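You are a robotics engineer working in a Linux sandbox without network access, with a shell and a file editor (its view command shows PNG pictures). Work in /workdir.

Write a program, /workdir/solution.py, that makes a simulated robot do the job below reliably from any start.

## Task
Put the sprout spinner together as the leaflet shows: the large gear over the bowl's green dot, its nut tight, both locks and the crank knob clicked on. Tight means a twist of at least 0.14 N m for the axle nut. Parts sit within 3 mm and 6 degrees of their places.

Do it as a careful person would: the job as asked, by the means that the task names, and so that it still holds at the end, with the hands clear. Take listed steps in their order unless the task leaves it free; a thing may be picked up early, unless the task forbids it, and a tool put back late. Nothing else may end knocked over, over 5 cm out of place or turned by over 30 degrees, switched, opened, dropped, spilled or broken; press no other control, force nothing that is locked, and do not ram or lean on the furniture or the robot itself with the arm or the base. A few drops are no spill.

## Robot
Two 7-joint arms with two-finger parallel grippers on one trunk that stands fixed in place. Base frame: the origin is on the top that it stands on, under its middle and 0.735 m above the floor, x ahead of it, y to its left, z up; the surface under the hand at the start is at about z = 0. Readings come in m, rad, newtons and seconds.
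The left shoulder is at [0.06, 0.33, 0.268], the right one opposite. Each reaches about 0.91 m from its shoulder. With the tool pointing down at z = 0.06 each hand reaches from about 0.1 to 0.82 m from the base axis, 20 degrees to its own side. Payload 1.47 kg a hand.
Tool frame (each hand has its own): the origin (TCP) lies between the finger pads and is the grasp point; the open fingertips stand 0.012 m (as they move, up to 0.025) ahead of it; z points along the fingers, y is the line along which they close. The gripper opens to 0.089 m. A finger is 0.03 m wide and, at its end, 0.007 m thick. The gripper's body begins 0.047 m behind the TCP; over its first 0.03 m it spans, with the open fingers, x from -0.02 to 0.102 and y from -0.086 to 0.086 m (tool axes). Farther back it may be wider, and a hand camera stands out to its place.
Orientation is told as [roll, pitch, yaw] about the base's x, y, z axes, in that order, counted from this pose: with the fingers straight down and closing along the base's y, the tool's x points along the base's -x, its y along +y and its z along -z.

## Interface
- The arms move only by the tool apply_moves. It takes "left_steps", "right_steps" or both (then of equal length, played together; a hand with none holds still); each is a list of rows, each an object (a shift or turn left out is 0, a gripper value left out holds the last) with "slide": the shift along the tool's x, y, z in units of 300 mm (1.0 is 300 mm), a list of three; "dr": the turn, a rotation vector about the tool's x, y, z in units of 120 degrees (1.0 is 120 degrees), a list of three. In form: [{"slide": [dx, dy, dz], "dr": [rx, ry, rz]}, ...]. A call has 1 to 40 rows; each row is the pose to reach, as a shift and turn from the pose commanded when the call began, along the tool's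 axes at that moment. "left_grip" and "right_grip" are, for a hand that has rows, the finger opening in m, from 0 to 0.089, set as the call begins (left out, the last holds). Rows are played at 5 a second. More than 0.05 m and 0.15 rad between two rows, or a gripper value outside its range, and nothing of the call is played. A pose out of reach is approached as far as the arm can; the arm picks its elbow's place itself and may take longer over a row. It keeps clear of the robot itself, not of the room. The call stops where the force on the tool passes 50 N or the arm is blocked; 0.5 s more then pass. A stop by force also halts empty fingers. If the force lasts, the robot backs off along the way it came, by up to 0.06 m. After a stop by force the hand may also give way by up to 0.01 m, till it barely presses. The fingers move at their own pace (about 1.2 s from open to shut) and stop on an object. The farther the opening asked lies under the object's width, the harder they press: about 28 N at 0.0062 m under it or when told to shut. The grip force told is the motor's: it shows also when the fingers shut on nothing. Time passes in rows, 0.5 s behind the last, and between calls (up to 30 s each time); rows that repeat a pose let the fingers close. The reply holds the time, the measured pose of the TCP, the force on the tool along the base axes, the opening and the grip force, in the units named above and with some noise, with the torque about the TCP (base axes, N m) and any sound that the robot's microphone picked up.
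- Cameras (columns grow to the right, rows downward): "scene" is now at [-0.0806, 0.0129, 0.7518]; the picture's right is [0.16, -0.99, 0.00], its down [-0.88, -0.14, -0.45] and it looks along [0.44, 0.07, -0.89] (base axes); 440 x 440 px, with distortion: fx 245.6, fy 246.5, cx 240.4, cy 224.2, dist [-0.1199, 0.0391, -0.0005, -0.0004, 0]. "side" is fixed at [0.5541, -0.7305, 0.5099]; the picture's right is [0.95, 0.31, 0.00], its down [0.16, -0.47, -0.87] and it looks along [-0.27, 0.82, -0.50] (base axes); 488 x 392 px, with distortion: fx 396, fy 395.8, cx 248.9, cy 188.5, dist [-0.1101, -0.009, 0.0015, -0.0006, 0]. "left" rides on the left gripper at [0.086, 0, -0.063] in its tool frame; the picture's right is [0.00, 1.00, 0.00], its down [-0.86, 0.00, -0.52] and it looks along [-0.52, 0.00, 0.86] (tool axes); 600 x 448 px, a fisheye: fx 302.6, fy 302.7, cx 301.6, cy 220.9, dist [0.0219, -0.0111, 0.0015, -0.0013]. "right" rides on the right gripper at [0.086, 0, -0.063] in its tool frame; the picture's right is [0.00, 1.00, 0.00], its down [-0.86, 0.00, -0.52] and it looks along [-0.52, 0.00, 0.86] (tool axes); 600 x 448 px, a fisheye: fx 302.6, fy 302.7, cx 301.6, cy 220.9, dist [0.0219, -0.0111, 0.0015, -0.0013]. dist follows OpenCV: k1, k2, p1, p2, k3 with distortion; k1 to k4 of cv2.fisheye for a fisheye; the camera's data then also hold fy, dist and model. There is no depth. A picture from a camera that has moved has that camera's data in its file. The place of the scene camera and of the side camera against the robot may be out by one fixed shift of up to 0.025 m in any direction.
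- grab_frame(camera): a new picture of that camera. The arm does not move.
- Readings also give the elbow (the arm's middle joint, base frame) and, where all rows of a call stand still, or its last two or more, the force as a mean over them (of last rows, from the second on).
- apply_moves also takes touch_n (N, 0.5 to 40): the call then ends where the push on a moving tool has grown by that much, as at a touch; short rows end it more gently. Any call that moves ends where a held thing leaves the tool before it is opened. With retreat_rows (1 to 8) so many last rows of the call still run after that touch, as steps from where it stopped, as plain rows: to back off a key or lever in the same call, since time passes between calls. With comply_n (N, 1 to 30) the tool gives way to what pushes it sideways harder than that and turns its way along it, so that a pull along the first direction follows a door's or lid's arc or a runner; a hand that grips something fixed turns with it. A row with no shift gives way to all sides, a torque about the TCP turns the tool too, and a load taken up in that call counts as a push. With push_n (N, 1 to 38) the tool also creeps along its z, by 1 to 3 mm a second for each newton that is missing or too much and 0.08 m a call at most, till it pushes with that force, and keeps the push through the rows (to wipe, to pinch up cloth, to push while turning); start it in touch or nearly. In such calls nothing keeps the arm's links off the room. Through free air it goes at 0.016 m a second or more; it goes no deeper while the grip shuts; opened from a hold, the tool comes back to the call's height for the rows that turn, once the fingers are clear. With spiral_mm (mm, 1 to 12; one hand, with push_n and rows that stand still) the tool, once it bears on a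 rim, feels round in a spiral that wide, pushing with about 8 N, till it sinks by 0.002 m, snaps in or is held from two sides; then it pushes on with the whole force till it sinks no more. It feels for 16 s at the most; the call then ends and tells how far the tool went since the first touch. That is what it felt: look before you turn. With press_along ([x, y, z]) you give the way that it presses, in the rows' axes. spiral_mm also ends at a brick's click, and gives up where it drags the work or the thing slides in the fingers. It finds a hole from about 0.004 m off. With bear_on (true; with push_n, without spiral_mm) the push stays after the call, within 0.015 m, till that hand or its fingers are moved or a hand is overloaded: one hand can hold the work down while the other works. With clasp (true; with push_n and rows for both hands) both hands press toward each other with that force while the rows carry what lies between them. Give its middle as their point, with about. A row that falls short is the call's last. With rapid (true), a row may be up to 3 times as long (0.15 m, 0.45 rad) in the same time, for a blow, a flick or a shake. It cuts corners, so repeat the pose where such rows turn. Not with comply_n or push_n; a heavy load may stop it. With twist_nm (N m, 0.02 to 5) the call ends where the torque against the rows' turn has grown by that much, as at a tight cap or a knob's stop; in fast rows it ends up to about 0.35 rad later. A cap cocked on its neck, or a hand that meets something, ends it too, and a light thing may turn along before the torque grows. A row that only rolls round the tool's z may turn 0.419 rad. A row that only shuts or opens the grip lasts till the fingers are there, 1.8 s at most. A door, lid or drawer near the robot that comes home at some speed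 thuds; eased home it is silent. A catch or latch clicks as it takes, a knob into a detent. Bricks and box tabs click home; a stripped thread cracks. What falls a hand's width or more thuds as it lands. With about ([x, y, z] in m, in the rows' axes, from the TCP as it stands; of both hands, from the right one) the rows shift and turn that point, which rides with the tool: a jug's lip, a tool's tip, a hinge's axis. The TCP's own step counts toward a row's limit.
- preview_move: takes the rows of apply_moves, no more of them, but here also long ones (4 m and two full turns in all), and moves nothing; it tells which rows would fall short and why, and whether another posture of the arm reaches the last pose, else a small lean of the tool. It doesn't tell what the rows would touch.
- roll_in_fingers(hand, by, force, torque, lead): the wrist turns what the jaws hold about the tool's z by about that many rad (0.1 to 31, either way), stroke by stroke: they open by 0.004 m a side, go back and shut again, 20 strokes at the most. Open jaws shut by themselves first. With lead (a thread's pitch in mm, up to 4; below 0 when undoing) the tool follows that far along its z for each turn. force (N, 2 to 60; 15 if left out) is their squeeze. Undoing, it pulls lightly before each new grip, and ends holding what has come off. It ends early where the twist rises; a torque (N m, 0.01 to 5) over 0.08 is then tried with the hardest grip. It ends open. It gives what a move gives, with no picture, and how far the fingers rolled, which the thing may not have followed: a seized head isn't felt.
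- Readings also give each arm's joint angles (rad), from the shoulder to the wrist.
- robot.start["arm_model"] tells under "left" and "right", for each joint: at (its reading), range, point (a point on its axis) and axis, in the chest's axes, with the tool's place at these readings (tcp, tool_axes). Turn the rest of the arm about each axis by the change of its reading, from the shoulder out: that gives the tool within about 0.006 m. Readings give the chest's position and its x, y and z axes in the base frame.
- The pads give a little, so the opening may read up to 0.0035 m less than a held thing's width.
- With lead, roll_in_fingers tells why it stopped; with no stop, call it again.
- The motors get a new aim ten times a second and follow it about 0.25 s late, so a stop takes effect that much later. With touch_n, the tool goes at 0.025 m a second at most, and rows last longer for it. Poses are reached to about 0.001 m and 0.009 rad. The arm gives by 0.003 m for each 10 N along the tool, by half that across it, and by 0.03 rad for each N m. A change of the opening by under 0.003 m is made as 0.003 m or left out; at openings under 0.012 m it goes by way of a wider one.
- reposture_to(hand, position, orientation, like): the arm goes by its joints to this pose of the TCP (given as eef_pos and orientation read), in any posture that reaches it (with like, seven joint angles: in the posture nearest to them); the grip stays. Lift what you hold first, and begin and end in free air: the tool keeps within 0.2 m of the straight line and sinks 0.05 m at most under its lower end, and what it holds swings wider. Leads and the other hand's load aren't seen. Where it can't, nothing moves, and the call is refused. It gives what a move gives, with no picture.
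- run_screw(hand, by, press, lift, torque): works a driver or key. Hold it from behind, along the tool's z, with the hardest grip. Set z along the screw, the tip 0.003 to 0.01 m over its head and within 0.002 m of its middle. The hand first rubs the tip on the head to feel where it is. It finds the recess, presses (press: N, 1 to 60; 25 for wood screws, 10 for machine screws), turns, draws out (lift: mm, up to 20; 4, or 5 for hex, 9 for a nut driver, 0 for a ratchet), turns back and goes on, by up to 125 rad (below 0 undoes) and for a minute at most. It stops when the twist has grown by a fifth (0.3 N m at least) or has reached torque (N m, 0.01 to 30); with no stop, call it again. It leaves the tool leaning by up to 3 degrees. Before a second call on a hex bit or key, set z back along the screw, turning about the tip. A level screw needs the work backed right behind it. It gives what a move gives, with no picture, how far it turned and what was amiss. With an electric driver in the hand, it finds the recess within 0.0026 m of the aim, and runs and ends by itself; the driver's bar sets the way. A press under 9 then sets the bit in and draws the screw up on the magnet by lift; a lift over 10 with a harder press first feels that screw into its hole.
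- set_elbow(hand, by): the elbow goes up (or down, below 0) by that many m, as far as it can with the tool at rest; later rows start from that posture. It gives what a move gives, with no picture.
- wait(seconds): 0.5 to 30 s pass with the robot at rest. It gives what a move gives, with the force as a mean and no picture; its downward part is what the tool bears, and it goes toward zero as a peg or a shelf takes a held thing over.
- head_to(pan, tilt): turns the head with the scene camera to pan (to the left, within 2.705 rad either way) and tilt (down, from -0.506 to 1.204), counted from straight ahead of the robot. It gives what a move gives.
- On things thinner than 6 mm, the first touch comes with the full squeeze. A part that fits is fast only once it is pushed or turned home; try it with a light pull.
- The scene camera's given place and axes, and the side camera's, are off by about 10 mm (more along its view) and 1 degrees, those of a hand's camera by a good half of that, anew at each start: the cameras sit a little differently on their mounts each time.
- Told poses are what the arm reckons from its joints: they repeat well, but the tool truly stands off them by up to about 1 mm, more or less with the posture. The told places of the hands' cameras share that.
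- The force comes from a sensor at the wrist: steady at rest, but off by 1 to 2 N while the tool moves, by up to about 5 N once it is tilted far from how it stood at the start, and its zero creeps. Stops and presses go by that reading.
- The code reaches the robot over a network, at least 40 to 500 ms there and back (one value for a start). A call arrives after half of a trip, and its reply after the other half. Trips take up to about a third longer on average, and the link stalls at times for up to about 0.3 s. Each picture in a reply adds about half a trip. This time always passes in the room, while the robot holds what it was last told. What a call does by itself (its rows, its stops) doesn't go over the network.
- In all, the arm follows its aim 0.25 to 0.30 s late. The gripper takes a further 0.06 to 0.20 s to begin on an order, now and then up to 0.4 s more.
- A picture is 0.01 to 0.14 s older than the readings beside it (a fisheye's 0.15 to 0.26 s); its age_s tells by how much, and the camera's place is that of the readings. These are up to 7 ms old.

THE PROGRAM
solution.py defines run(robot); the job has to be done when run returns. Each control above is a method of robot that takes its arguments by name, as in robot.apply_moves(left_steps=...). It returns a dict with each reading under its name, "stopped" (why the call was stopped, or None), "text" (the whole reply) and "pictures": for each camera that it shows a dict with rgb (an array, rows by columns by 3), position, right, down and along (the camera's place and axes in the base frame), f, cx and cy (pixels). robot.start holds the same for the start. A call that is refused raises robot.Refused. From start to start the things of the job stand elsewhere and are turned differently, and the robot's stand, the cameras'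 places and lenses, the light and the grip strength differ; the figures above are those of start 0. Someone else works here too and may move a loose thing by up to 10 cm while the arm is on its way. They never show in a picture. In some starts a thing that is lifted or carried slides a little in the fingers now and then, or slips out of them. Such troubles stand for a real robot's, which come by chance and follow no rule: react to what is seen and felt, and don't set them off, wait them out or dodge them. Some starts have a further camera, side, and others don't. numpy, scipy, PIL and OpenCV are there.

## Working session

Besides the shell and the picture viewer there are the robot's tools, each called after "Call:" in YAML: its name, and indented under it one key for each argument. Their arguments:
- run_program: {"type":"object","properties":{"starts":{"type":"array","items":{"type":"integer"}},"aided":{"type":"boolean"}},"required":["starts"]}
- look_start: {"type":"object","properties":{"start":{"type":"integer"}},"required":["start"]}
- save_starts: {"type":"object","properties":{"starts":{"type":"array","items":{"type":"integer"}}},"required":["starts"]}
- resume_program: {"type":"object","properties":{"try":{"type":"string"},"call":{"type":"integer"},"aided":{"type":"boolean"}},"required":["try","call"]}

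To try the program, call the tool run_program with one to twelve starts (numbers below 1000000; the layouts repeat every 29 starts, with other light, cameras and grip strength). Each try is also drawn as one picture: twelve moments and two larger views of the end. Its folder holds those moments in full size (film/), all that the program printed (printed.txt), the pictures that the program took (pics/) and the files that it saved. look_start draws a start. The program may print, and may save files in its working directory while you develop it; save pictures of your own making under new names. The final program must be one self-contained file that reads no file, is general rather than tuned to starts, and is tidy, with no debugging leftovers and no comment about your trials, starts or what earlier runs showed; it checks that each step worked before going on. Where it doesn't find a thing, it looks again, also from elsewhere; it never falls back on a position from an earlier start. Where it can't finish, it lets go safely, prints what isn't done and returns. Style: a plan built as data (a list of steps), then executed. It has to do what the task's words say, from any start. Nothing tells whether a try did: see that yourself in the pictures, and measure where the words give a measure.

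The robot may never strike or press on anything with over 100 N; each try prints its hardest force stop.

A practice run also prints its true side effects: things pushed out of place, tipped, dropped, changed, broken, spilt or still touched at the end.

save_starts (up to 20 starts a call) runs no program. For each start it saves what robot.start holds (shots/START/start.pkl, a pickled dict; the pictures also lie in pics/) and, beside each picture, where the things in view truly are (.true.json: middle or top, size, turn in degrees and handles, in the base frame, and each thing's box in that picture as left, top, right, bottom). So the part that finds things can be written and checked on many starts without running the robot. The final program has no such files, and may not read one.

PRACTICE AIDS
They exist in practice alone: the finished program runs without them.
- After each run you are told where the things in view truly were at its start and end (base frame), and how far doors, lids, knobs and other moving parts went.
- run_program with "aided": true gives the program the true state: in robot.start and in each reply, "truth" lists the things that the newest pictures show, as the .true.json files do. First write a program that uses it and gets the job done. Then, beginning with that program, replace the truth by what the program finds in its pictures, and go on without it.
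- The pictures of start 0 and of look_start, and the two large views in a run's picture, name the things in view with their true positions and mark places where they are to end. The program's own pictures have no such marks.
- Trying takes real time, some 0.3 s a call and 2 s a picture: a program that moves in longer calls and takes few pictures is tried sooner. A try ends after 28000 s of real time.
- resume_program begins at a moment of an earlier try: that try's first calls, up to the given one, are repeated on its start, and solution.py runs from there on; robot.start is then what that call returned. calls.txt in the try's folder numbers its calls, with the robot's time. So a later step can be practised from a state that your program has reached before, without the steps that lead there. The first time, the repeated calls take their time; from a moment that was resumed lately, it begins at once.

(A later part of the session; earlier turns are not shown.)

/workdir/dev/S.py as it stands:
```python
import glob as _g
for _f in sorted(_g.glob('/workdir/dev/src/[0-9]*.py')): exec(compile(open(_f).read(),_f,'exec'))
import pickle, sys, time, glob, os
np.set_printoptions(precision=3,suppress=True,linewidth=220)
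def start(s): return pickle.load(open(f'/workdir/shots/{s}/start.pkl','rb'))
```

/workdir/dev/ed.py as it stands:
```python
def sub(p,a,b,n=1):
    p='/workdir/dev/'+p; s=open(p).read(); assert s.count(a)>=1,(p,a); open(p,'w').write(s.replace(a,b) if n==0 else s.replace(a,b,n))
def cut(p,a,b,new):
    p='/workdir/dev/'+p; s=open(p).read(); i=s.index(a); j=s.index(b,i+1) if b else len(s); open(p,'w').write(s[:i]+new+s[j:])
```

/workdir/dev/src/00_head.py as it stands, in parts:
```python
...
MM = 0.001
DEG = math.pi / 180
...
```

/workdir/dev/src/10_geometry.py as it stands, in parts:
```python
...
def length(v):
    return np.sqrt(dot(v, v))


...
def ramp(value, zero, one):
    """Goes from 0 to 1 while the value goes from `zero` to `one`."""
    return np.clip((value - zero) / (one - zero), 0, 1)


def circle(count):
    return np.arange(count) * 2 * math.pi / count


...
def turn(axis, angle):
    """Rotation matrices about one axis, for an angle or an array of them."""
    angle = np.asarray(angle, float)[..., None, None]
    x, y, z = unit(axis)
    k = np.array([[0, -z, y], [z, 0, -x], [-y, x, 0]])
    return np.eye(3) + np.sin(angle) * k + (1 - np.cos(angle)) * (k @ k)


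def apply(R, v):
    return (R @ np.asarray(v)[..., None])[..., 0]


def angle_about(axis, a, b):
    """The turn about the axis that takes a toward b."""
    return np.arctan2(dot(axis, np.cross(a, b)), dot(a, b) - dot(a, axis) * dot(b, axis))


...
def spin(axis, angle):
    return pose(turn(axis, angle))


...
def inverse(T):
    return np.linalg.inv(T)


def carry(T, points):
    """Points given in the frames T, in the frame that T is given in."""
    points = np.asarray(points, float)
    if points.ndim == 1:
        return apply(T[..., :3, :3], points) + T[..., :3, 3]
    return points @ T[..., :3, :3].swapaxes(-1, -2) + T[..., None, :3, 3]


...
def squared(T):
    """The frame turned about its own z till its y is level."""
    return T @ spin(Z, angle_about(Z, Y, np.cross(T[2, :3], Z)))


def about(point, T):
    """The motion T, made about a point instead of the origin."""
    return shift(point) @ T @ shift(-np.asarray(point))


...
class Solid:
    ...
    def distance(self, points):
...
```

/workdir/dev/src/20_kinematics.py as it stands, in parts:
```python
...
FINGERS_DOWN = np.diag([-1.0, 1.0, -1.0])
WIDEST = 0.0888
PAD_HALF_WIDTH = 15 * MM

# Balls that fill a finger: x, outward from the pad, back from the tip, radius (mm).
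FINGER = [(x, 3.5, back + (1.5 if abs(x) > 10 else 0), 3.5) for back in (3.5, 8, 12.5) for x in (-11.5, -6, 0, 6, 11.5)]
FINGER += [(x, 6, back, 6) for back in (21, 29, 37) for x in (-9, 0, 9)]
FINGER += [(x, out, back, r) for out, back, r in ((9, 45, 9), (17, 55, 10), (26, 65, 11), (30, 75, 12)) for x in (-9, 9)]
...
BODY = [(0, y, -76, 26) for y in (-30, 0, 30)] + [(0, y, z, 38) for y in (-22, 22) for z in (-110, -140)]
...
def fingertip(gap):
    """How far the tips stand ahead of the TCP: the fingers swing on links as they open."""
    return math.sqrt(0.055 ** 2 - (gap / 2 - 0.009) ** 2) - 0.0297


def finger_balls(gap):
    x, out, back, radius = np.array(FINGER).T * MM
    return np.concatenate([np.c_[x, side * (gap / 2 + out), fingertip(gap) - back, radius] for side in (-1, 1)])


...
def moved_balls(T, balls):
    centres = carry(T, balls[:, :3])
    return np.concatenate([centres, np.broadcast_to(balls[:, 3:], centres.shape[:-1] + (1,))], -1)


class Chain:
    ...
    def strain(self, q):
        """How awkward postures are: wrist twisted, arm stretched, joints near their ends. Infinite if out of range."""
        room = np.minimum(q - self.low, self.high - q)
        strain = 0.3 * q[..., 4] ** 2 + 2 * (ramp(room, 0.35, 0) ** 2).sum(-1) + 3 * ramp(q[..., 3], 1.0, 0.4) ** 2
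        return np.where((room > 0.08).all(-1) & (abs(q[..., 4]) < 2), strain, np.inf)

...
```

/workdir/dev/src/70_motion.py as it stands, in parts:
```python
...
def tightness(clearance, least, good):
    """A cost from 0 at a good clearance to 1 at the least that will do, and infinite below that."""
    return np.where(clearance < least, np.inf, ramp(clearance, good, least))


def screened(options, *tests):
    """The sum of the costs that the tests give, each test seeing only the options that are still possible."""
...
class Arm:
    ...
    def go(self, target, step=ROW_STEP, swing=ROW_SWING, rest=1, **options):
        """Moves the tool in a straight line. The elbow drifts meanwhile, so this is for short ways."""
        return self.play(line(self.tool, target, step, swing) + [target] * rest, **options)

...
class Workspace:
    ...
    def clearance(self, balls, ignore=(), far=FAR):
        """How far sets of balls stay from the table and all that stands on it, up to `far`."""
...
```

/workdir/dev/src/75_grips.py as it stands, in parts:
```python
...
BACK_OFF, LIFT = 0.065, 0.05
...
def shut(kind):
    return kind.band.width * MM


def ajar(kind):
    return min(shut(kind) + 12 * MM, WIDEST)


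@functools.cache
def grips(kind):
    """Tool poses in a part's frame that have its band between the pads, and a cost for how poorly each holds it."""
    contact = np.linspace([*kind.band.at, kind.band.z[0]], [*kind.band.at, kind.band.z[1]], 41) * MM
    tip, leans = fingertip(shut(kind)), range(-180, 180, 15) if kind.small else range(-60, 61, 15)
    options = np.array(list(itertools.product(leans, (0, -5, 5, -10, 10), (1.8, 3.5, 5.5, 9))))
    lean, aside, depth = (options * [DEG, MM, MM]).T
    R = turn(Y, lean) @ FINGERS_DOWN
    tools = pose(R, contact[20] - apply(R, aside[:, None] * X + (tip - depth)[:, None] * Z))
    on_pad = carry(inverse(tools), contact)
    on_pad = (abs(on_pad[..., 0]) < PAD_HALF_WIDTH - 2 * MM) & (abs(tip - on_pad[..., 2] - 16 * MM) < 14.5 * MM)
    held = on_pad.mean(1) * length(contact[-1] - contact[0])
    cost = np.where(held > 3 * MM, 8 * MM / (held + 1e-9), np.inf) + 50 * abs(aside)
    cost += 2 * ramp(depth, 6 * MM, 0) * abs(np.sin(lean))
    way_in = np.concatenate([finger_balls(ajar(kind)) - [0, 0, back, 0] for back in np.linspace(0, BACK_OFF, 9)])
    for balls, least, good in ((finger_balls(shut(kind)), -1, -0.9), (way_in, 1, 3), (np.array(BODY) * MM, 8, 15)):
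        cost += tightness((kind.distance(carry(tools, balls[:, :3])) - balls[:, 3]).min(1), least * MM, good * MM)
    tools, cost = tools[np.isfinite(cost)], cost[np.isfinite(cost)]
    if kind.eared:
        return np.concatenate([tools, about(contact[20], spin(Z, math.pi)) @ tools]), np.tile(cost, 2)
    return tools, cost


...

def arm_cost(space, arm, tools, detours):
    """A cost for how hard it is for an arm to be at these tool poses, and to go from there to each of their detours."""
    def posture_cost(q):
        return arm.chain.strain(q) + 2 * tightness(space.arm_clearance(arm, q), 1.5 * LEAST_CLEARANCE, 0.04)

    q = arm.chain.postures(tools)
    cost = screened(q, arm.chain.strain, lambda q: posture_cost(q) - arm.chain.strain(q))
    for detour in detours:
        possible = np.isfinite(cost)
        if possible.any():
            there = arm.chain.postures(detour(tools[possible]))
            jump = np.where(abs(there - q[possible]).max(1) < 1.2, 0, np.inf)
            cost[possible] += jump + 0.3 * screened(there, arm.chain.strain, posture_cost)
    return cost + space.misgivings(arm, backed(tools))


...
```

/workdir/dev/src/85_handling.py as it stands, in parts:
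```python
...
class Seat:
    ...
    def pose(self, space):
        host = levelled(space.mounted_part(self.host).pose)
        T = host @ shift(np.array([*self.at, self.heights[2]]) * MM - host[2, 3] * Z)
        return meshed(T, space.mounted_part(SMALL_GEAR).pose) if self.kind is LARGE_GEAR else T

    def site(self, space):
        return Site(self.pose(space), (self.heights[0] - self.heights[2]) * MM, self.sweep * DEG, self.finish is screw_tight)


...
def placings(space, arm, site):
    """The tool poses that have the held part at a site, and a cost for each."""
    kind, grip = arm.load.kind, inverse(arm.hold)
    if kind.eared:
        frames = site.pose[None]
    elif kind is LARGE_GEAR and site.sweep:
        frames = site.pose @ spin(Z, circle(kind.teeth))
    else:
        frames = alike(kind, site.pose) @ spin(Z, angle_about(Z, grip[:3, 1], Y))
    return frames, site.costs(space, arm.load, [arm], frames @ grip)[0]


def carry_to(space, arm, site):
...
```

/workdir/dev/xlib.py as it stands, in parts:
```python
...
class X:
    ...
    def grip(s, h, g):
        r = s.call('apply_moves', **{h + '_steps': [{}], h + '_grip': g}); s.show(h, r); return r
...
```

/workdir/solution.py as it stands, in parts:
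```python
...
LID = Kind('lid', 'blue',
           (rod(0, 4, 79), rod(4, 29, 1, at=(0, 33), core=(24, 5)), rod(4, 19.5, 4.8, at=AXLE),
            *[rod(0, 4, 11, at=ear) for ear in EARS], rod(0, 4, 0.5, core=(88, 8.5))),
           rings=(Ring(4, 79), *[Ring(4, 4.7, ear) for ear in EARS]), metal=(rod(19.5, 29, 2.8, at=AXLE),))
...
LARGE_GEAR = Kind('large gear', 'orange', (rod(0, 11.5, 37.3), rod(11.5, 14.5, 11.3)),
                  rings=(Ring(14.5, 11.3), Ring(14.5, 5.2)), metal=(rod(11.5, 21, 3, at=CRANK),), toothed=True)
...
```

```bash
cd /workdir/dev; python - <<'E'
from ed import *
p='src/20_kinematics.py'
sub(p,"""FINGER = [(x, 3.5, back + (1.5 if abs(x) > 10 else 0), 3.5) for back in (3.5, 8, 12.5) for x in (-11.5, -6, 0, 6, 11.5)]
""","""FINGER = [(x, out, 0.2, 0.2) for x in (-14.8, 14.8) for out in (0.8, 6.8)]
FINGER += [(x, 3.5, back, 3.5) for back in (3.5, 11) for x in (-11.5, -6, 0, 6, 11.5)]
""")
sub(p,"(room > 0.08).all(-1)","(room > JOINT_MARGINS).all(-1)")
sub(p,"PAD_HALF_WIDTH = 15 * MM\n","PAD_HALF_WIDTH, PAD_LENGTH = 15 * MM, 32 * MM\nJOINT_MARGINS = np.array([0.08, 0.08, 0.08, 0.04, 0.08, 0.08, 0.15])\n")
p='src/75_grips.py'
cut(p,"@functools.cache\ndef grips","def arm_cost",'''def leaning_grips(kind, lean):
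    """The best grips with the tool at one lean to the part's axis, for several heights of the fingertips above what
    the part stands or lies on. Each is a tool pose in the part's frame and a cost for how poorly it holds."""
    contact = np.linspace([*kind.band.at, kind.band.z[0]], [*kind.band.at, kind.band.z[1]], 41) * MM
    tip, R = fingertip(shut(kind)), turn(Y, lean) @ FINGERS_DOWN
    aside, depth = np.array(list(itertools.product(np.arange(-14, 14.1), np.arange(0, 12, 0.5)))).T * MM
    tools = pose(R, contact[20] - apply(R, aside[:, None] * X + (tip - depth)[:, None] * Z))
    x, _, z = np.moveaxis(carry(inverse(tools), contact), -1, 0)
    inset = np.min([PAD_HALF_WIDTH - abs(x), tip - z, z - tip + PAD_LENGTH], 0)
    held = ramp(inset, 0, 5 * MM).mean(1) * length(contact[-1] - contact[0])
    cost = np.where(held > 1.2 * MM, 7 * MM / (held + 1e-9), np.inf) + 25 * abs(aside)
    way_in = np.concatenate([finger_balls(ajar(kind)) - [0, 0, back, 0] for back in np.linspace(0, BACK_OFF, 9)])
    for balls, least, good in ((finger_balls(shut(kind)), -1, -0.9), (way_in, 1, 2.5), (np.array(BODY) * MM, 8, 15)):
        cost += tightness((kind.distance(carry(tools, balls[:, :3])) - balls[:, 3]).min(1), least * MM, good * MM)
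    corners = carry(tools, np.array([[side * PAD_HALF_WIDTH, 0, tip] for side in (-1, 1)]))
    standing = (corners[..., 2] if math.cos(lean) > 0 else kind.height - corners[..., 2]).min(1)
    lying = kind.radius - (corners[..., 0] * np.sign(R[0, 2])).max(1)
    choices = [np.where((standing > a * MM) & (lying > b * MM), cost, np.inf)
               for a in (-np.inf, 1.6, 2.6, 4.5) for b in (-np.inf, 1.6, 3)]
    return [(tools[i], cost[i]) for i in sorted({choice.argmin() for choice in choices if np.isfinite(choice.min())})]


@functools.cache
def grips(kind):
    leans = np.arange(-180, 180, 15) if kind.small else np.arange(-52.5, 53, 7.5)
    tools, costs = map(np.array, zip(*(grip for lean in leans for grip in leaning_grips(kind, lean * DEG))))
    if kind.eared:
        return np.concatenate([tools, about(np.r_[kind.band.at, 0] * MM, spin(Z, math.pi)) @ tools]), np.tile(costs, 2)
    return tools, costs


def alike(kind, T):
    """The poses of a part that are as good as this one for taking hold of it."""
    if kind is LARGE_GEAR:
        return T @ spin(Z, circle(kind.teeth))
    return T[None] if kind.eared else squared(T) @ spin(Z, circle(24))


def hand_cost(space, thing, tools):
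    """A cost for how little room a hand has to shut on a thing at these tool poses, and to come and go."""
    fingers = np.concatenate([finger_balls(shut(thing.kind)), finger_balls(ajar(thing.kind))])
    way_in = np.concatenate([finger_balls(ajar(thing.kind))[::2] - [0, 0, back, 0] for back in (0.012, 0.03, BACK_OFF)])
    body = np.concatenate([np.array(BODY) * MM - [0, 0, back, 0] for back in (0, BACK_OFF)])

    def over_table(poses):
        balls = np.concatenate([finger_balls(ajar(thing.kind)), body[:len(BODY)]])
        return np.where((poses[:, 2, :3] @ balls[:, :3].T + poses[:, 2, 3:] > balls[:, 3]).all(1), 0, np.inf)

    def room_for(balls, least, good):
        return lambda poses: tightness(space.clearance(moved_balls(poses, balls), [thing], good), least, good)

    return screened(tools, over_table, room_for(body, 8 * MM, 22 * MM), room_for(fingers, MM, 3 * MM),
                    room_for(way_in, 2 * MM, 6 * MM))


''')
p='src/85_handling.py'
cut(p,"    if kind.eared:\n        frames = site.pose[None]","    return frames, site.costs",'''    frames = alike(kind, site.pose)
    if kind not in (LID, LARGE_GEAR):
        frames = frames @ spin(Z, angle_about(Z, grip[:3, 1], Y))
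''')
E
(timeout 500 python -u t40.py 0 1 2 3 4 5 6 > /tmp/o1.txt 2>&1 &); timeout 500 python -u t40.py 7 9 11 12 16 17 22 23 2>&1 | tail -30; sleep 10; cat /tmp/o1.txt
```

```text
7 sim 217 cpu 24 baske:r a22 u-10 d5 t15 | drive:l a0 u-0 d12 t1 | lid:r a0 u-0 d11 t0 | lock:r a-30 u10 d5 t30 | lock:l a-105 u5 d4 t17 RELAY90 | !!no grip on the lock leads to its seat | !!no grip on the lock leads to its seat | !!no grip on the lock leads to its seat setbacks 0
9 sim 423 cpu 25 baske:r a8 u-1 d4 t6 | drive:l a8 u0 d11 t8 | lid:r a0 u-0 d11 t0 | lock:r a-15 u0 d2 t15 | lock:l a30 u-11 d2 t33 | small:l a-15 u-5 d4 t15 | large:l a45 u-13 d1 t33 | nut:r a-30 u-0 d7 t30 RELAY0 [4s] | nut:l a-0 u0 d12 t0 | knob:r a-60 u-9 d4 t30 setbacks 0
11 sim 410 cpu 24 baske:l a15 u-4 d3 t15 | drive:l a8 u-0 d12 t1 | lid:r a0 u-0 d11 t0 | lock:l a-30 u11 d2 t34 | lock:r a-30 u10 d4 t30 | small:l a15 u5 d4 t9 | large:r a38 u-13 d1 t29 | nut:r a-15 u-8 d10 t15 RELAY0 [3s] | nut:l a0 u0 d12 t0 | knob:l a-60 u-9 d4 t30 setbacks 2
12 sim 194 cpu 25 baske:l a15 u-4 d3 t15 | drive:l a-7 u0 d12 t7 | lid:l a-0 u-0 d11 t0 | lock:l a0 u0 d6 t0 | lock:l a-90 u11 d6 t0 RELAY90 [4s] | !!no grip on the lock leads to its seat | !!no grip on the lock leads to its seat | !!no grip on the lock leads to its seat setbacks 0
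16 sim 328 cpu 23 baske:l a-30 u11 d5 t30 | drive:l a-15 u-0 d11 t15 | lid:r a0 u0 d11 t0 | lock:r a-75 u8 d1 t15 | lock:r a-30 u10 d4 t30 | small:r a-15 u-5 d5 t15 | large:r a-30 u13 d2 t23 | !!no grip on the nut leads to its seat | !!no grip on the nut leads to its seat | !!no grip on the nut leads to its seat setbacks 0
17 sim 411 cpu 24 baske:l a8 u-1 d4 t7 | drive:l a-7 u0 d12 t9 | lid:r a-0 u0 d11 t0 | lock:r a-30 u11 d2 t30 | lock:l a0 u0 d6 t0 | small:l a15 u5 d4 t15 | large:r a-7 u9 d2 t7 | nut:r a-30 u-0 d7 t30 RELAY0 [4s] | nut:l a-0 u0 d12 t0 | knob:r a-105 u3 d3 t15 RELAY90 | !!no grip on the knob leads to its seat | !!no grip on the knob leads to its seat | !!no grip on the knob leads to its seat setbacks 0
22 sim 244 cpu 20 baske:r a15 u-4 d3 t14 | drive:l a-0 u-0 d12 t0 | lid:r a-0 u-0 d11 t0 | lock:r a-15 u-0 d2 t15 | lock:l a-120 u6 d1 t20 RELAY90 | !!no grip on the lock leads to its seat | !!no grip on the lock leads to its seat | !!no grip on the lock leads to its seat setbacks 0
/workdir/dev/src/70_motion.py:280: UserWarning: Gimbal lock detected. Setting third angle to zero since it is not possible to uniquely determine all angles.
  arm.follow(stops, target)
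/workdir/dev/src/70_motion.py:41: UserWarning: Gimbal lock detected. Setting third angle to zero since it is not possible to uniquely determine all angles.
  reply = getattr(self.robot, control)(**arguments)
23 sim 354 cpu 19 baske:r a-30 u11 d5 t22 | drive:r a-0 u0 d12 t0 | lid:r a-0 u-0 d11 t0 | lock:r a0 u-0 d6 t0 | lock:r a90 u-11 d5 t0 | small:l a15 u5 d4 t15 | large:r a-37 u13 d1 t28 | nut:r a-0 u-0 d12 t1 | knob:r a-105 u3 d4 t15 RELAY90 | !!no grip on the knob leads to its seat | !!no grip on the knob leads to its seat | !!no grip on the knob leads to its seat setbacks 0
0 sim 442 cpu 36 baske:l a15 u-4 d3 t15 | drive:l a-0 u0 d12 t0 | lid:l a-0 u0 d11 t0 | lock:r a-30 u10 d5 t30 | lock:l a-30 u11 d2 t30 | small:r a15 u3 d4 t15 | large:l a0 u-0 d1 t0 | nut:l a-15 u-0 d10 t15 RELAY0 [5s] | nut:l a0 u0 d12 t0 | knob:r a-120 u9 d4 t30 RELAY90 [3s] | !!no grip on the knob leads to its seat | !!no grip on the knob leads to its seat | !!no grip on the knob leads to its seat setbacks 0
1 sim 412 cpu 18 baske:l a7 u-1 d4 t8 | drive:l a-0 u0 d12 t0 | lid:r a0 u-0 d11 t5 | lock:r a-15 u-0 d2 t15 | lock:r a-0 u0 d6 t0 | small:l a15 u3 d4 t15 | large:r a-23 u12 d1 t23 | nut:r a-30 u0 d7 t30 RELAY0 [3s] | nut:r a0 u-0 d12 t0 | knob:r a60 u9 d4 t30 setbacks 0
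2 sim 340 cpu 24 baske:l a-30 u11 d5 t30 | drive:l a0 u-0 d11 t0 | lid:r a-0 u-0 d11 t0 | lock:l a-30 u10 d4 t30 | lock:r a-30 u11 d2 t30 | small:r a-15 u-3 d4 t16 | large:r a30 u-13 d1 t22 | !!no grip on the nut leads to its seat | !!no grip on the nut leads to its seat | !!no grip on the nut leads to its seat setbacks 0
3 sim 404 cpu 22 baske:r a8 u-1 d5 t7 | drive:l a-7 u0 d12 t3 | lid:r a0 u-0 d11 t0 | lock:r a-15 u-8 d0 t15 | lock:r a-15 u7 d2 t15 | small:r a-15 u-5 d4 t15 | large:r a37 u-13 d1 t27 | nut:r a-30 u-0 d7 t30 RELAY0 [4s] | nut:l a-0 u-0 d12 t0 | knob:r a-45 u-9 d3 t45 setbacks 0
/workdir/dev/src/70_motion.py:280: UserWarning: Gimbal lock detected. Setting third angle to zero since it is not possible to uniquely determine all angles.
  arm.follow(stops, target)
/workdir/dev/src/70_motion.py:41: UserWarning: Gimbal lock detected. Setting third angle to zero since it is not possible to uniquely determine all angles.
  reply = getattr(self.robot, control)(**arguments)
4 sim 428 cpu 20 baske:l a7 u-1 d4 t7 | drive:l a-38 u0 d10 t33 | lid:r a0 u-0 d11 t0 | lock:r a0 u-0 d6 t0 | lock:r a0 u-0 d6 t0 | small:l a15 u5 d5 t15 | large:r a38 u-13 d1 t29 | nut:r a-15 u-0 d10 t15 RELAY0 [4s] | nut:l a0 u-0 d12 t0 | knob:r a-90 u-0 d5 t0 setbacks 0
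5 sim 376 cpu 14 baske:l a7 u-1 d4 t7 | drive:r a-38 u-0 d10 t37 | lid:r a-0 u-0 d11 t0 | lock:r a-30 u11 d2 t30 | lock:r a0 u-0 d6 t0 | small:l a15 u5 d5 t15 | large:r a-38 u13 d1 t29 | nut:r a-0 u0 d12 t0 | knob:r a75 u3 d4 t18 setbacks 0
6 sim 188 cpu 19 baske:l a-30 u11 d5 t30 | drive:l a-0 u-0 d12 t0 | lid:r a-0 u0 d11 t0 | lock:r a-90 u8 d5 t0 RELAY90 [3s] | !!no grip on the lock leads to its seat | !!no grip on the lock leads to its seat | !!no grip on the lock leads to its seat setbacks 0
```

```bash
cd /workdir/dev; wc -l src/*.py; cat src/00_head.py src/10_geometry.py src/20_kinematics.py
```

```text
   31 src/00_head.py
  163 src/10_geometry.py
  117 src/20_kinematics.py
  141 src/30_parts.py
  136 src/40_views.py
  169 src/50_fitting.py
  157 src/55_finding.py
   64 src/60_room.py
  313 src/70_motion.py
  167 src/75_grips.py
  221 src/80_looking.py
  255 src/85_handling.py
   54 src/90_plan.py
 1988 total
"""Puts the sprout spinner together with two arms.

PLAN, at the end of this file, lists the leaflet's steps. For each step the robot finds the part in its hand
cameras, plans a grip that suits both the part's resting place and its seat (setting it down in between where
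none does), fits the part by feel and then checks it. Lengths are in metres unless a table says millimetres.
"""
import contextlib
import copy
import functools
import itertools
import math
import re
from dataclasses import dataclass, field

import cv2
import numpy as np
from scipy import ndimage
from scipy.linalg import block_diag
from scipy.spatial.transform import Rotation

MM = 0.001
DEG = math.pi / 180
X, Y, Z = np.eye(3)


class Trouble(Exception):
    """An action did not have the effect it should have."""


class Lost(Trouble):
    """A part is not where it was thought to be."""
# ---------------------------------------------------------------- geometry

def length(v):
    return np.sqrt(dot(v, v))


def unit(v):
    return np.asarray(v, float) / np.maximum(length(v), 1e-12)[..., None]


def dot(a, b):
    return np.einsum('...i,...i', a, b)


def wrap(angle, period=2 * math.pi):
    return (angle + period / 2) % period - period / 2


def ramp(value, zero, one):
    """Goes from 0 to 1 while the value goes from `zero` to `one`."""
    return np.clip((value - zero) / (one - zero), 0, 1)


def circle(count):
    return np.arange(count) * 2 * math.pi / count


def heading(angle):
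    return np.stack([np.cos(angle), np.sin(angle), np.zeros_like(angle)], -1)


def turn(axis, angle):
    """Rotation matrices about one axis, for an angle or an array of them."""
    angle = np.asarray(angle, float)[..., None, None]
    x, y, z = unit(axis)
    k = np.array([[0, -z, y], [z, 0, -x], [-y, x, 0]])
    return np.eye(3) + np.sin(angle) * k + (1 - np.cos(angle)) * (k @ k)


def apply(R, v):
    return (R @ np.asarray(v)[..., None])[..., 0]


def angle_about(axis, a, b):
    """The turn about the axis that takes a toward b."""
    return np.arctan2(dot(axis, np.cross(a, b)), dot(a, b) - dot(a, axis) * dot(b, axis))


def angle_between(a, b):
    return math.acos(np.clip(unit(a) @ unit(b), -1, 1))


def pose(R=np.eye(3), p=np.zeros(3)):
    """Homogeneous matrices from rotations and positions."""
    T = np.zeros(np.broadcast_shapes(np.shape(R)[:-2], np.shape(p)[:-1]) + (4, 4))
    T[..., :3, :3], T[..., :3, 3], T[..., 3, 3] = R, p, 1
    return T


def shift(v):
    return pose(p=v)


def spin(axis, angle):
    return pose(turn(axis, angle))


def twist(v):
    """The pose made of a shift v[:3] and a rotation vector v[3:]."""
    return pose(Rotation.from_rotvec(v[3:]).as_matrix(), v[:3])


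def untwist(T):
    return np.r_[T[:3, 3], Rotation.from_matrix(T[:3, :3]).as_rotvec()]


def inverse(T):
    return np.linalg.inv(T)


def carry(T, points):
    """Points given in the frames T, in the frame that T is given in."""
    points = np.asarray(points, float)
    if points.ndim == 1:
        return apply(T[..., :3, :3], points) + T[..., :3, 3]
    return points @ T[..., :3, :3].swapaxes(-1, -2) + T[..., None, :3, 3]


def place_of(T):
    return T[..., :3, 3]


def axis_of(T):
    return T[..., :3, 2]


def yaw_of(T):
    return math.atan2(T[1, 0] - T[0, 1], T[0, 0] + T[1, 1])


def tilt_of(T):
    return angle_between(axis_of(T), Z)


def levelled(T):
    return pose(turn(Z, yaw_of(T)), place_of(T))


def squared(T):
    """The frame turned about its own z till its y is level."""
    return T @ spin(Z, angle_about(Z, Y, np.cross(T[2, :3], Z)))


def about(point, T):
    """The motion T, made about a point instead of the origin."""
    return shift(point) @ T @ shift(-np.asarray(point))


def line(start, end, step, swing):
    """Poses from just after `start` to `end`, at most `step` and `swing` apart."""
    way = untwist(inverse(start) @ end)
    count = max(1, math.ceil(length(way[:3]) / step), math.ceil(length(way[3:]) / swing))
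    return [start @ twist(way * (i + 1) / count) for i in range(count)]


@dataclass(frozen=True)
class Solid:
    """An upright frustum, in millimetres, drawn out to a rounded box by `core` and hollow if it has a `wall`."""
    z: tuple
    r: tuple
    at: tuple = (0, 0)
    core: tuple = (0, 0)
    wall: float = 0

    def distance(self, points):
        p = points / MM
        (z0, z1), (r0, r1) = self.z, self.r
        dx, dy = abs(p[..., 0] - self.at[0]) - self.core[0], abs(p[..., 1] - self.at[1]) - self.core[1]
        side = np.hypot(np.maximum(dx, 0), np.maximum(dy, 0)) + np.minimum(np.maximum(dx, dy), 0)
        side = side - r0 - (r1 - r0) * ramp(p[..., 2], z0, z1)
        if self.wall:
            side = np.maximum(side, -self.wall - side)
        end = np.maximum(z0 - p[..., 2], p[..., 2] - z1)
        return (np.hypot(np.maximum(side, 0), np.maximum(end, 0)) + np.minimum(np.maximum(side, end), 0)) * MM

    def rims(self):
        """Points round the lower and the upper edge, and the outward direction at each."""
        (a, b), radius = self.core, max(self.r)
        steps = math.ceil(2 + 1.5 * math.sqrt(radius))
        cores, outs = [], []
        for quarter, (start, end) in enumerate(zip([(a, -b), (a, b), (-a, b), (-a, -b)],
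                                                   [(a, b), (-a, b), (-a, -b), (a, -b)])):
            straight = np.linspace(start, end, math.ceil(math.dist(start, end) / 4), endpoint=False)
            cores += [*straight, *[end] * steps]
            outs += [quarter] * len(straight) + [quarter + i / steps for i in range(steps)]
        outs = heading(np.array(outs) * math.pi / 2)
        cores = np.c_[np.add(cores, self.at), np.zeros(len(outs))]
        return np.stack([(cores + r * outs + z * Z) * MM for z, r in zip(self.z, self.r)]), outs


def rod(z0, z1, r0, r1=None, **more):
    return Solid((z0, z1), (r0, r1 or r0), **more)
# ---------------------------------------------------------------- the robot's shape and kinematics

FINGERS_DOWN = np.diag([-1.0, 1.0, -1.0])
WIDEST = 0.0888
PAD_HALF_WIDTH, PAD_LENGTH = 15 * MM, 32 * MM
JOINT_MARGINS = np.array([0.08, 0.08, 0.08, 0.04, 0.08, 0.08, 0.15])

# Balls that fill a finger: x, outward from the pad, back from the tip, radius (mm).
FINGER = [(x, out, 0.2, 0.2) for x in (-14.8, 14.8) for out in (0.8, 6.8)]
FINGER += [(x, 3.5, back, 3.5) for back in (3.5, 11) for x in (-11.5, -6, 0, 6, 11.5)]
FINGER += [(x, 6, back, 6) for back in (21, 29, 37) for x in (-9, 0, 9)]
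FINGER += [(x, out, back, r) for out, back, r in ((9, 45, 9), (17, 55, 10), (26, 65, 11), (30, 75, 12)) for x in (-9, 9)]
# Balls that fill the gripper's body, its plug and its camera: x, y, z in the tool frame, radius (mm).
BODY = [(0, y, -76, 26) for y in (-30, 0, 30)] + [(0, y, z, 38) for y in (-22, 22) for z in (-110, -140)]
BODY += [(0, 0, -175, 46), (0, 0, -215, 48), (0, 0, -255, 50), (50, 0, -100, 18)]
BODY += [(-47, y, z, 15) for y in (-8, 8) for z in (-89, -108)]
BODY += [(x, y, z, 14) for x in (78, 94) for y in (-10, 10) for z in (-66, -88)]
HAND_BULK = np.array([(0, 0, -20, 65), (30, 0, -85, 90), (0, 0, -170, 60), (0, 0, -240, 60)]) * MM


def fingertip(gap):
    """How far the tips stand ahead of the TCP: the fingers swing on links as they open."""
    return math.sqrt(0.055 ** 2 - (gap / 2 - 0.009) ** 2) - 0.0297


def finger_balls(gap):
    x, out, back, radius = np.array(FINGER).T * MM
    return np.concatenate([np.c_[x, side * (gap / 2 + out), fingertip(gap) - back, radius] for side in (-1, 1)])


def hand_balls(*gaps):
    return np.concatenate([np.array(BODY) * MM] + [finger_balls(gap) for gap in gaps])


def moved_balls(T, balls):
    centres = carry(T, balls[:, :3])
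    return np.concatenate([centres, np.broadcast_to(balls[:, 3:], centres.shape[:-1] + (1,))], -1)


class Chain:
    """Kinematics of one arm. The inverse keeps the elbow upright over the line from shoulder to wrist."""

    def __init__(self, model, chest, axes):
        axes = np.array(axes)
        self.low, self.high = np.array(model['range']).T
        self.point = np.array(chest) + np.array(model['point']) @ axes
        self.axis = unit(np.array(model['axis']) @ axes)
        self.tool = pose(Rotation.from_matrix((np.array(model['tool_axes']) @ axes).T).as_matrix(),
                         np.array(chest) + np.array(model['tcp']) @ axes)
        to_zero = np.array(self.links(-np.array(model['at'])))
        self.point = apply(to_zero[:, :3, :3], self.point) + place_of(to_zero)
        self.axis, self.tool = apply(to_zero[:, :3, :3], self.axis), to_zero[6] @ self.tool
        self.shoulder, _, upper, elbow, wrist, _, _ = self.point
        fore = wrist + dot(elbow - wrist, self.axis[4]) * self.axis[4]
        self.column = np.array([[*self.shoulder[:2], z, 0.058] for z in np.linspace(0.03, self.shoulder[2], 7)])
        out = self.axis[1] * np.sign(self.axis[1] @ self.shoulder)
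        self.inner = [(1, self.shoulder + t * (upper - self.shoulder) - aside * out, 0.06)
                      for t, aside in ((0, 0), (0, 0.07), (0.3, 0.06), (0.45, 0), (0.7, 0))]
        self.outer = [(2, elbow + aside * out, 0.05) for aside in (-0.052, 0, 0.052)]
        self.outer += [(2, self.shoulder + 0.85 * (upper - self.shoulder) - 0.02 * out, 0.055)]
        self.outer += [(3, (elbow + fore) / 2 + 0.15 * (wrist - fore) + 0.065 * out, 0.04)]
        self.outer += [(3, fore + t * (wrist - fore) + aside * out, 0.055)
                       for t, aside in ((0.3, 0.035), (0.35, 0), (0.6, 0), (0.8, 0))]
        self.outer += [(4, wrist + aside * out, 0.05) for aside in (-0.02, 0.04)]

    def links(self, q):
        """For postures q, each link's motion away from the zero posture."""
        motions = [about(self.point[j], spin(self.axis[j], q[..., j])) for j in range(7)]
        return list(itertools.accumulate(motions, np.matmul))

    def forward(self, q):
        return self.links(q)[6] @ self.tool

    def balls(self, q):
        """Balls that fill the upper arm, and balls that fill the arm from the elbow to the wrist."""
        links = self.links(q)
        return [np.concatenate([moved_balls(links[j], np.r_[p, r][None]) for j, p, r in group], -2)
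                for group in (self.inner, self.outer)]

    def solve(self, tools, q7):
        """The postures that bring the wrist to its place for given last joints, and by how much each is askew."""
        a, (S, _, _, E, W, _, G) = self.axis, self.point
        hand = tools @ inverse(self.tool) @ about(G, spin(a[6], -q7))
        reach, pitch_axis, roll_axis = carry(hand, W) - S, hand[..., :3, :3] @ a[5], hand[..., :3, :3] @ a[6]
        with np.errstate(invalid='ignore'):
            bend = np.arccos((dot(reach, reach) - dot(W - E, W - E) - dot(E - S, E - S)) / (2 * length(W - E) * length(E - S)))
        q4 = angle_about(a[3], W - E, E - S) % (2 * math.pi) + bend
        q1 = angle_about(a[0], E - S, reach)
        q2 = angle_about(a[1], turn(a[3], q4) @ (W - E) + E - S, apply(turn(a[0], -q1), reach))
        to_forearm = turn(a[3], -q4) @ turn(a[1], -q2) @ turn(a[0], -q1)
        pitch_axis, roll_axis = apply(to_forearm, pitch_axis), apply(to_forearm, roll_axis)
        q5 = angle_about(a[4], a[5], pitch_axis)
        q6 = angle_about(a[5], a[6], apply(turn(a[4], -q5), roll_axis))
        return np.stack(np.broadcast_arrays(q1, q2, 0, q4, q5, q6, q7), -1), pitch_axis @ a[4]

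    def strain(self, q):
        """How awkward postures are: wrist twisted, arm stretched, joints near their ends. Infinite if out of range."""
        room = np.minimum(q - self.low, self.high - q)
        strain = 0.3 * q[..., 4] ** 2 + 2 * (ramp(room, 0.35, 0) ** 2).sum(-1) + 3 * ramp(q[..., 3], 1.0, 0.4) ** 2
        return np.where((room > JOINT_MARGINS).all(-1) & (abs(q[..., 4]) < 2), strain, np.inf)

    def postures(self, tools):
        """The easiest posture for each tool pose; NaN where there is none."""
        q7 = np.linspace(self.low[6], self.high[6], 33)
        askew = self.solve(tools[:, None], q7)[1]
        which, at = np.nonzero(askew[:, :-1] * askew[:, 1:] < 0)
        before, after = askew[which, at], askew[which, at + 1]
        found, askew = self.solve(tools[which], q7[at] + (q7[1] - q7[0]) * before / (before - after))
        strain, best = np.where(abs(askew) < 0.01, self.strain(found), np.inf), np.full((len(tools), 7), np.nan)
        for i in np.argsort(-strain):
            if np.isfinite(strain[i]):
                best[which[i]] = found[i]
        return best

    def posture(self, tool):
        q = self.postures(tool[None])[0]
        return q if np.isfinite(q).all() else None
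```

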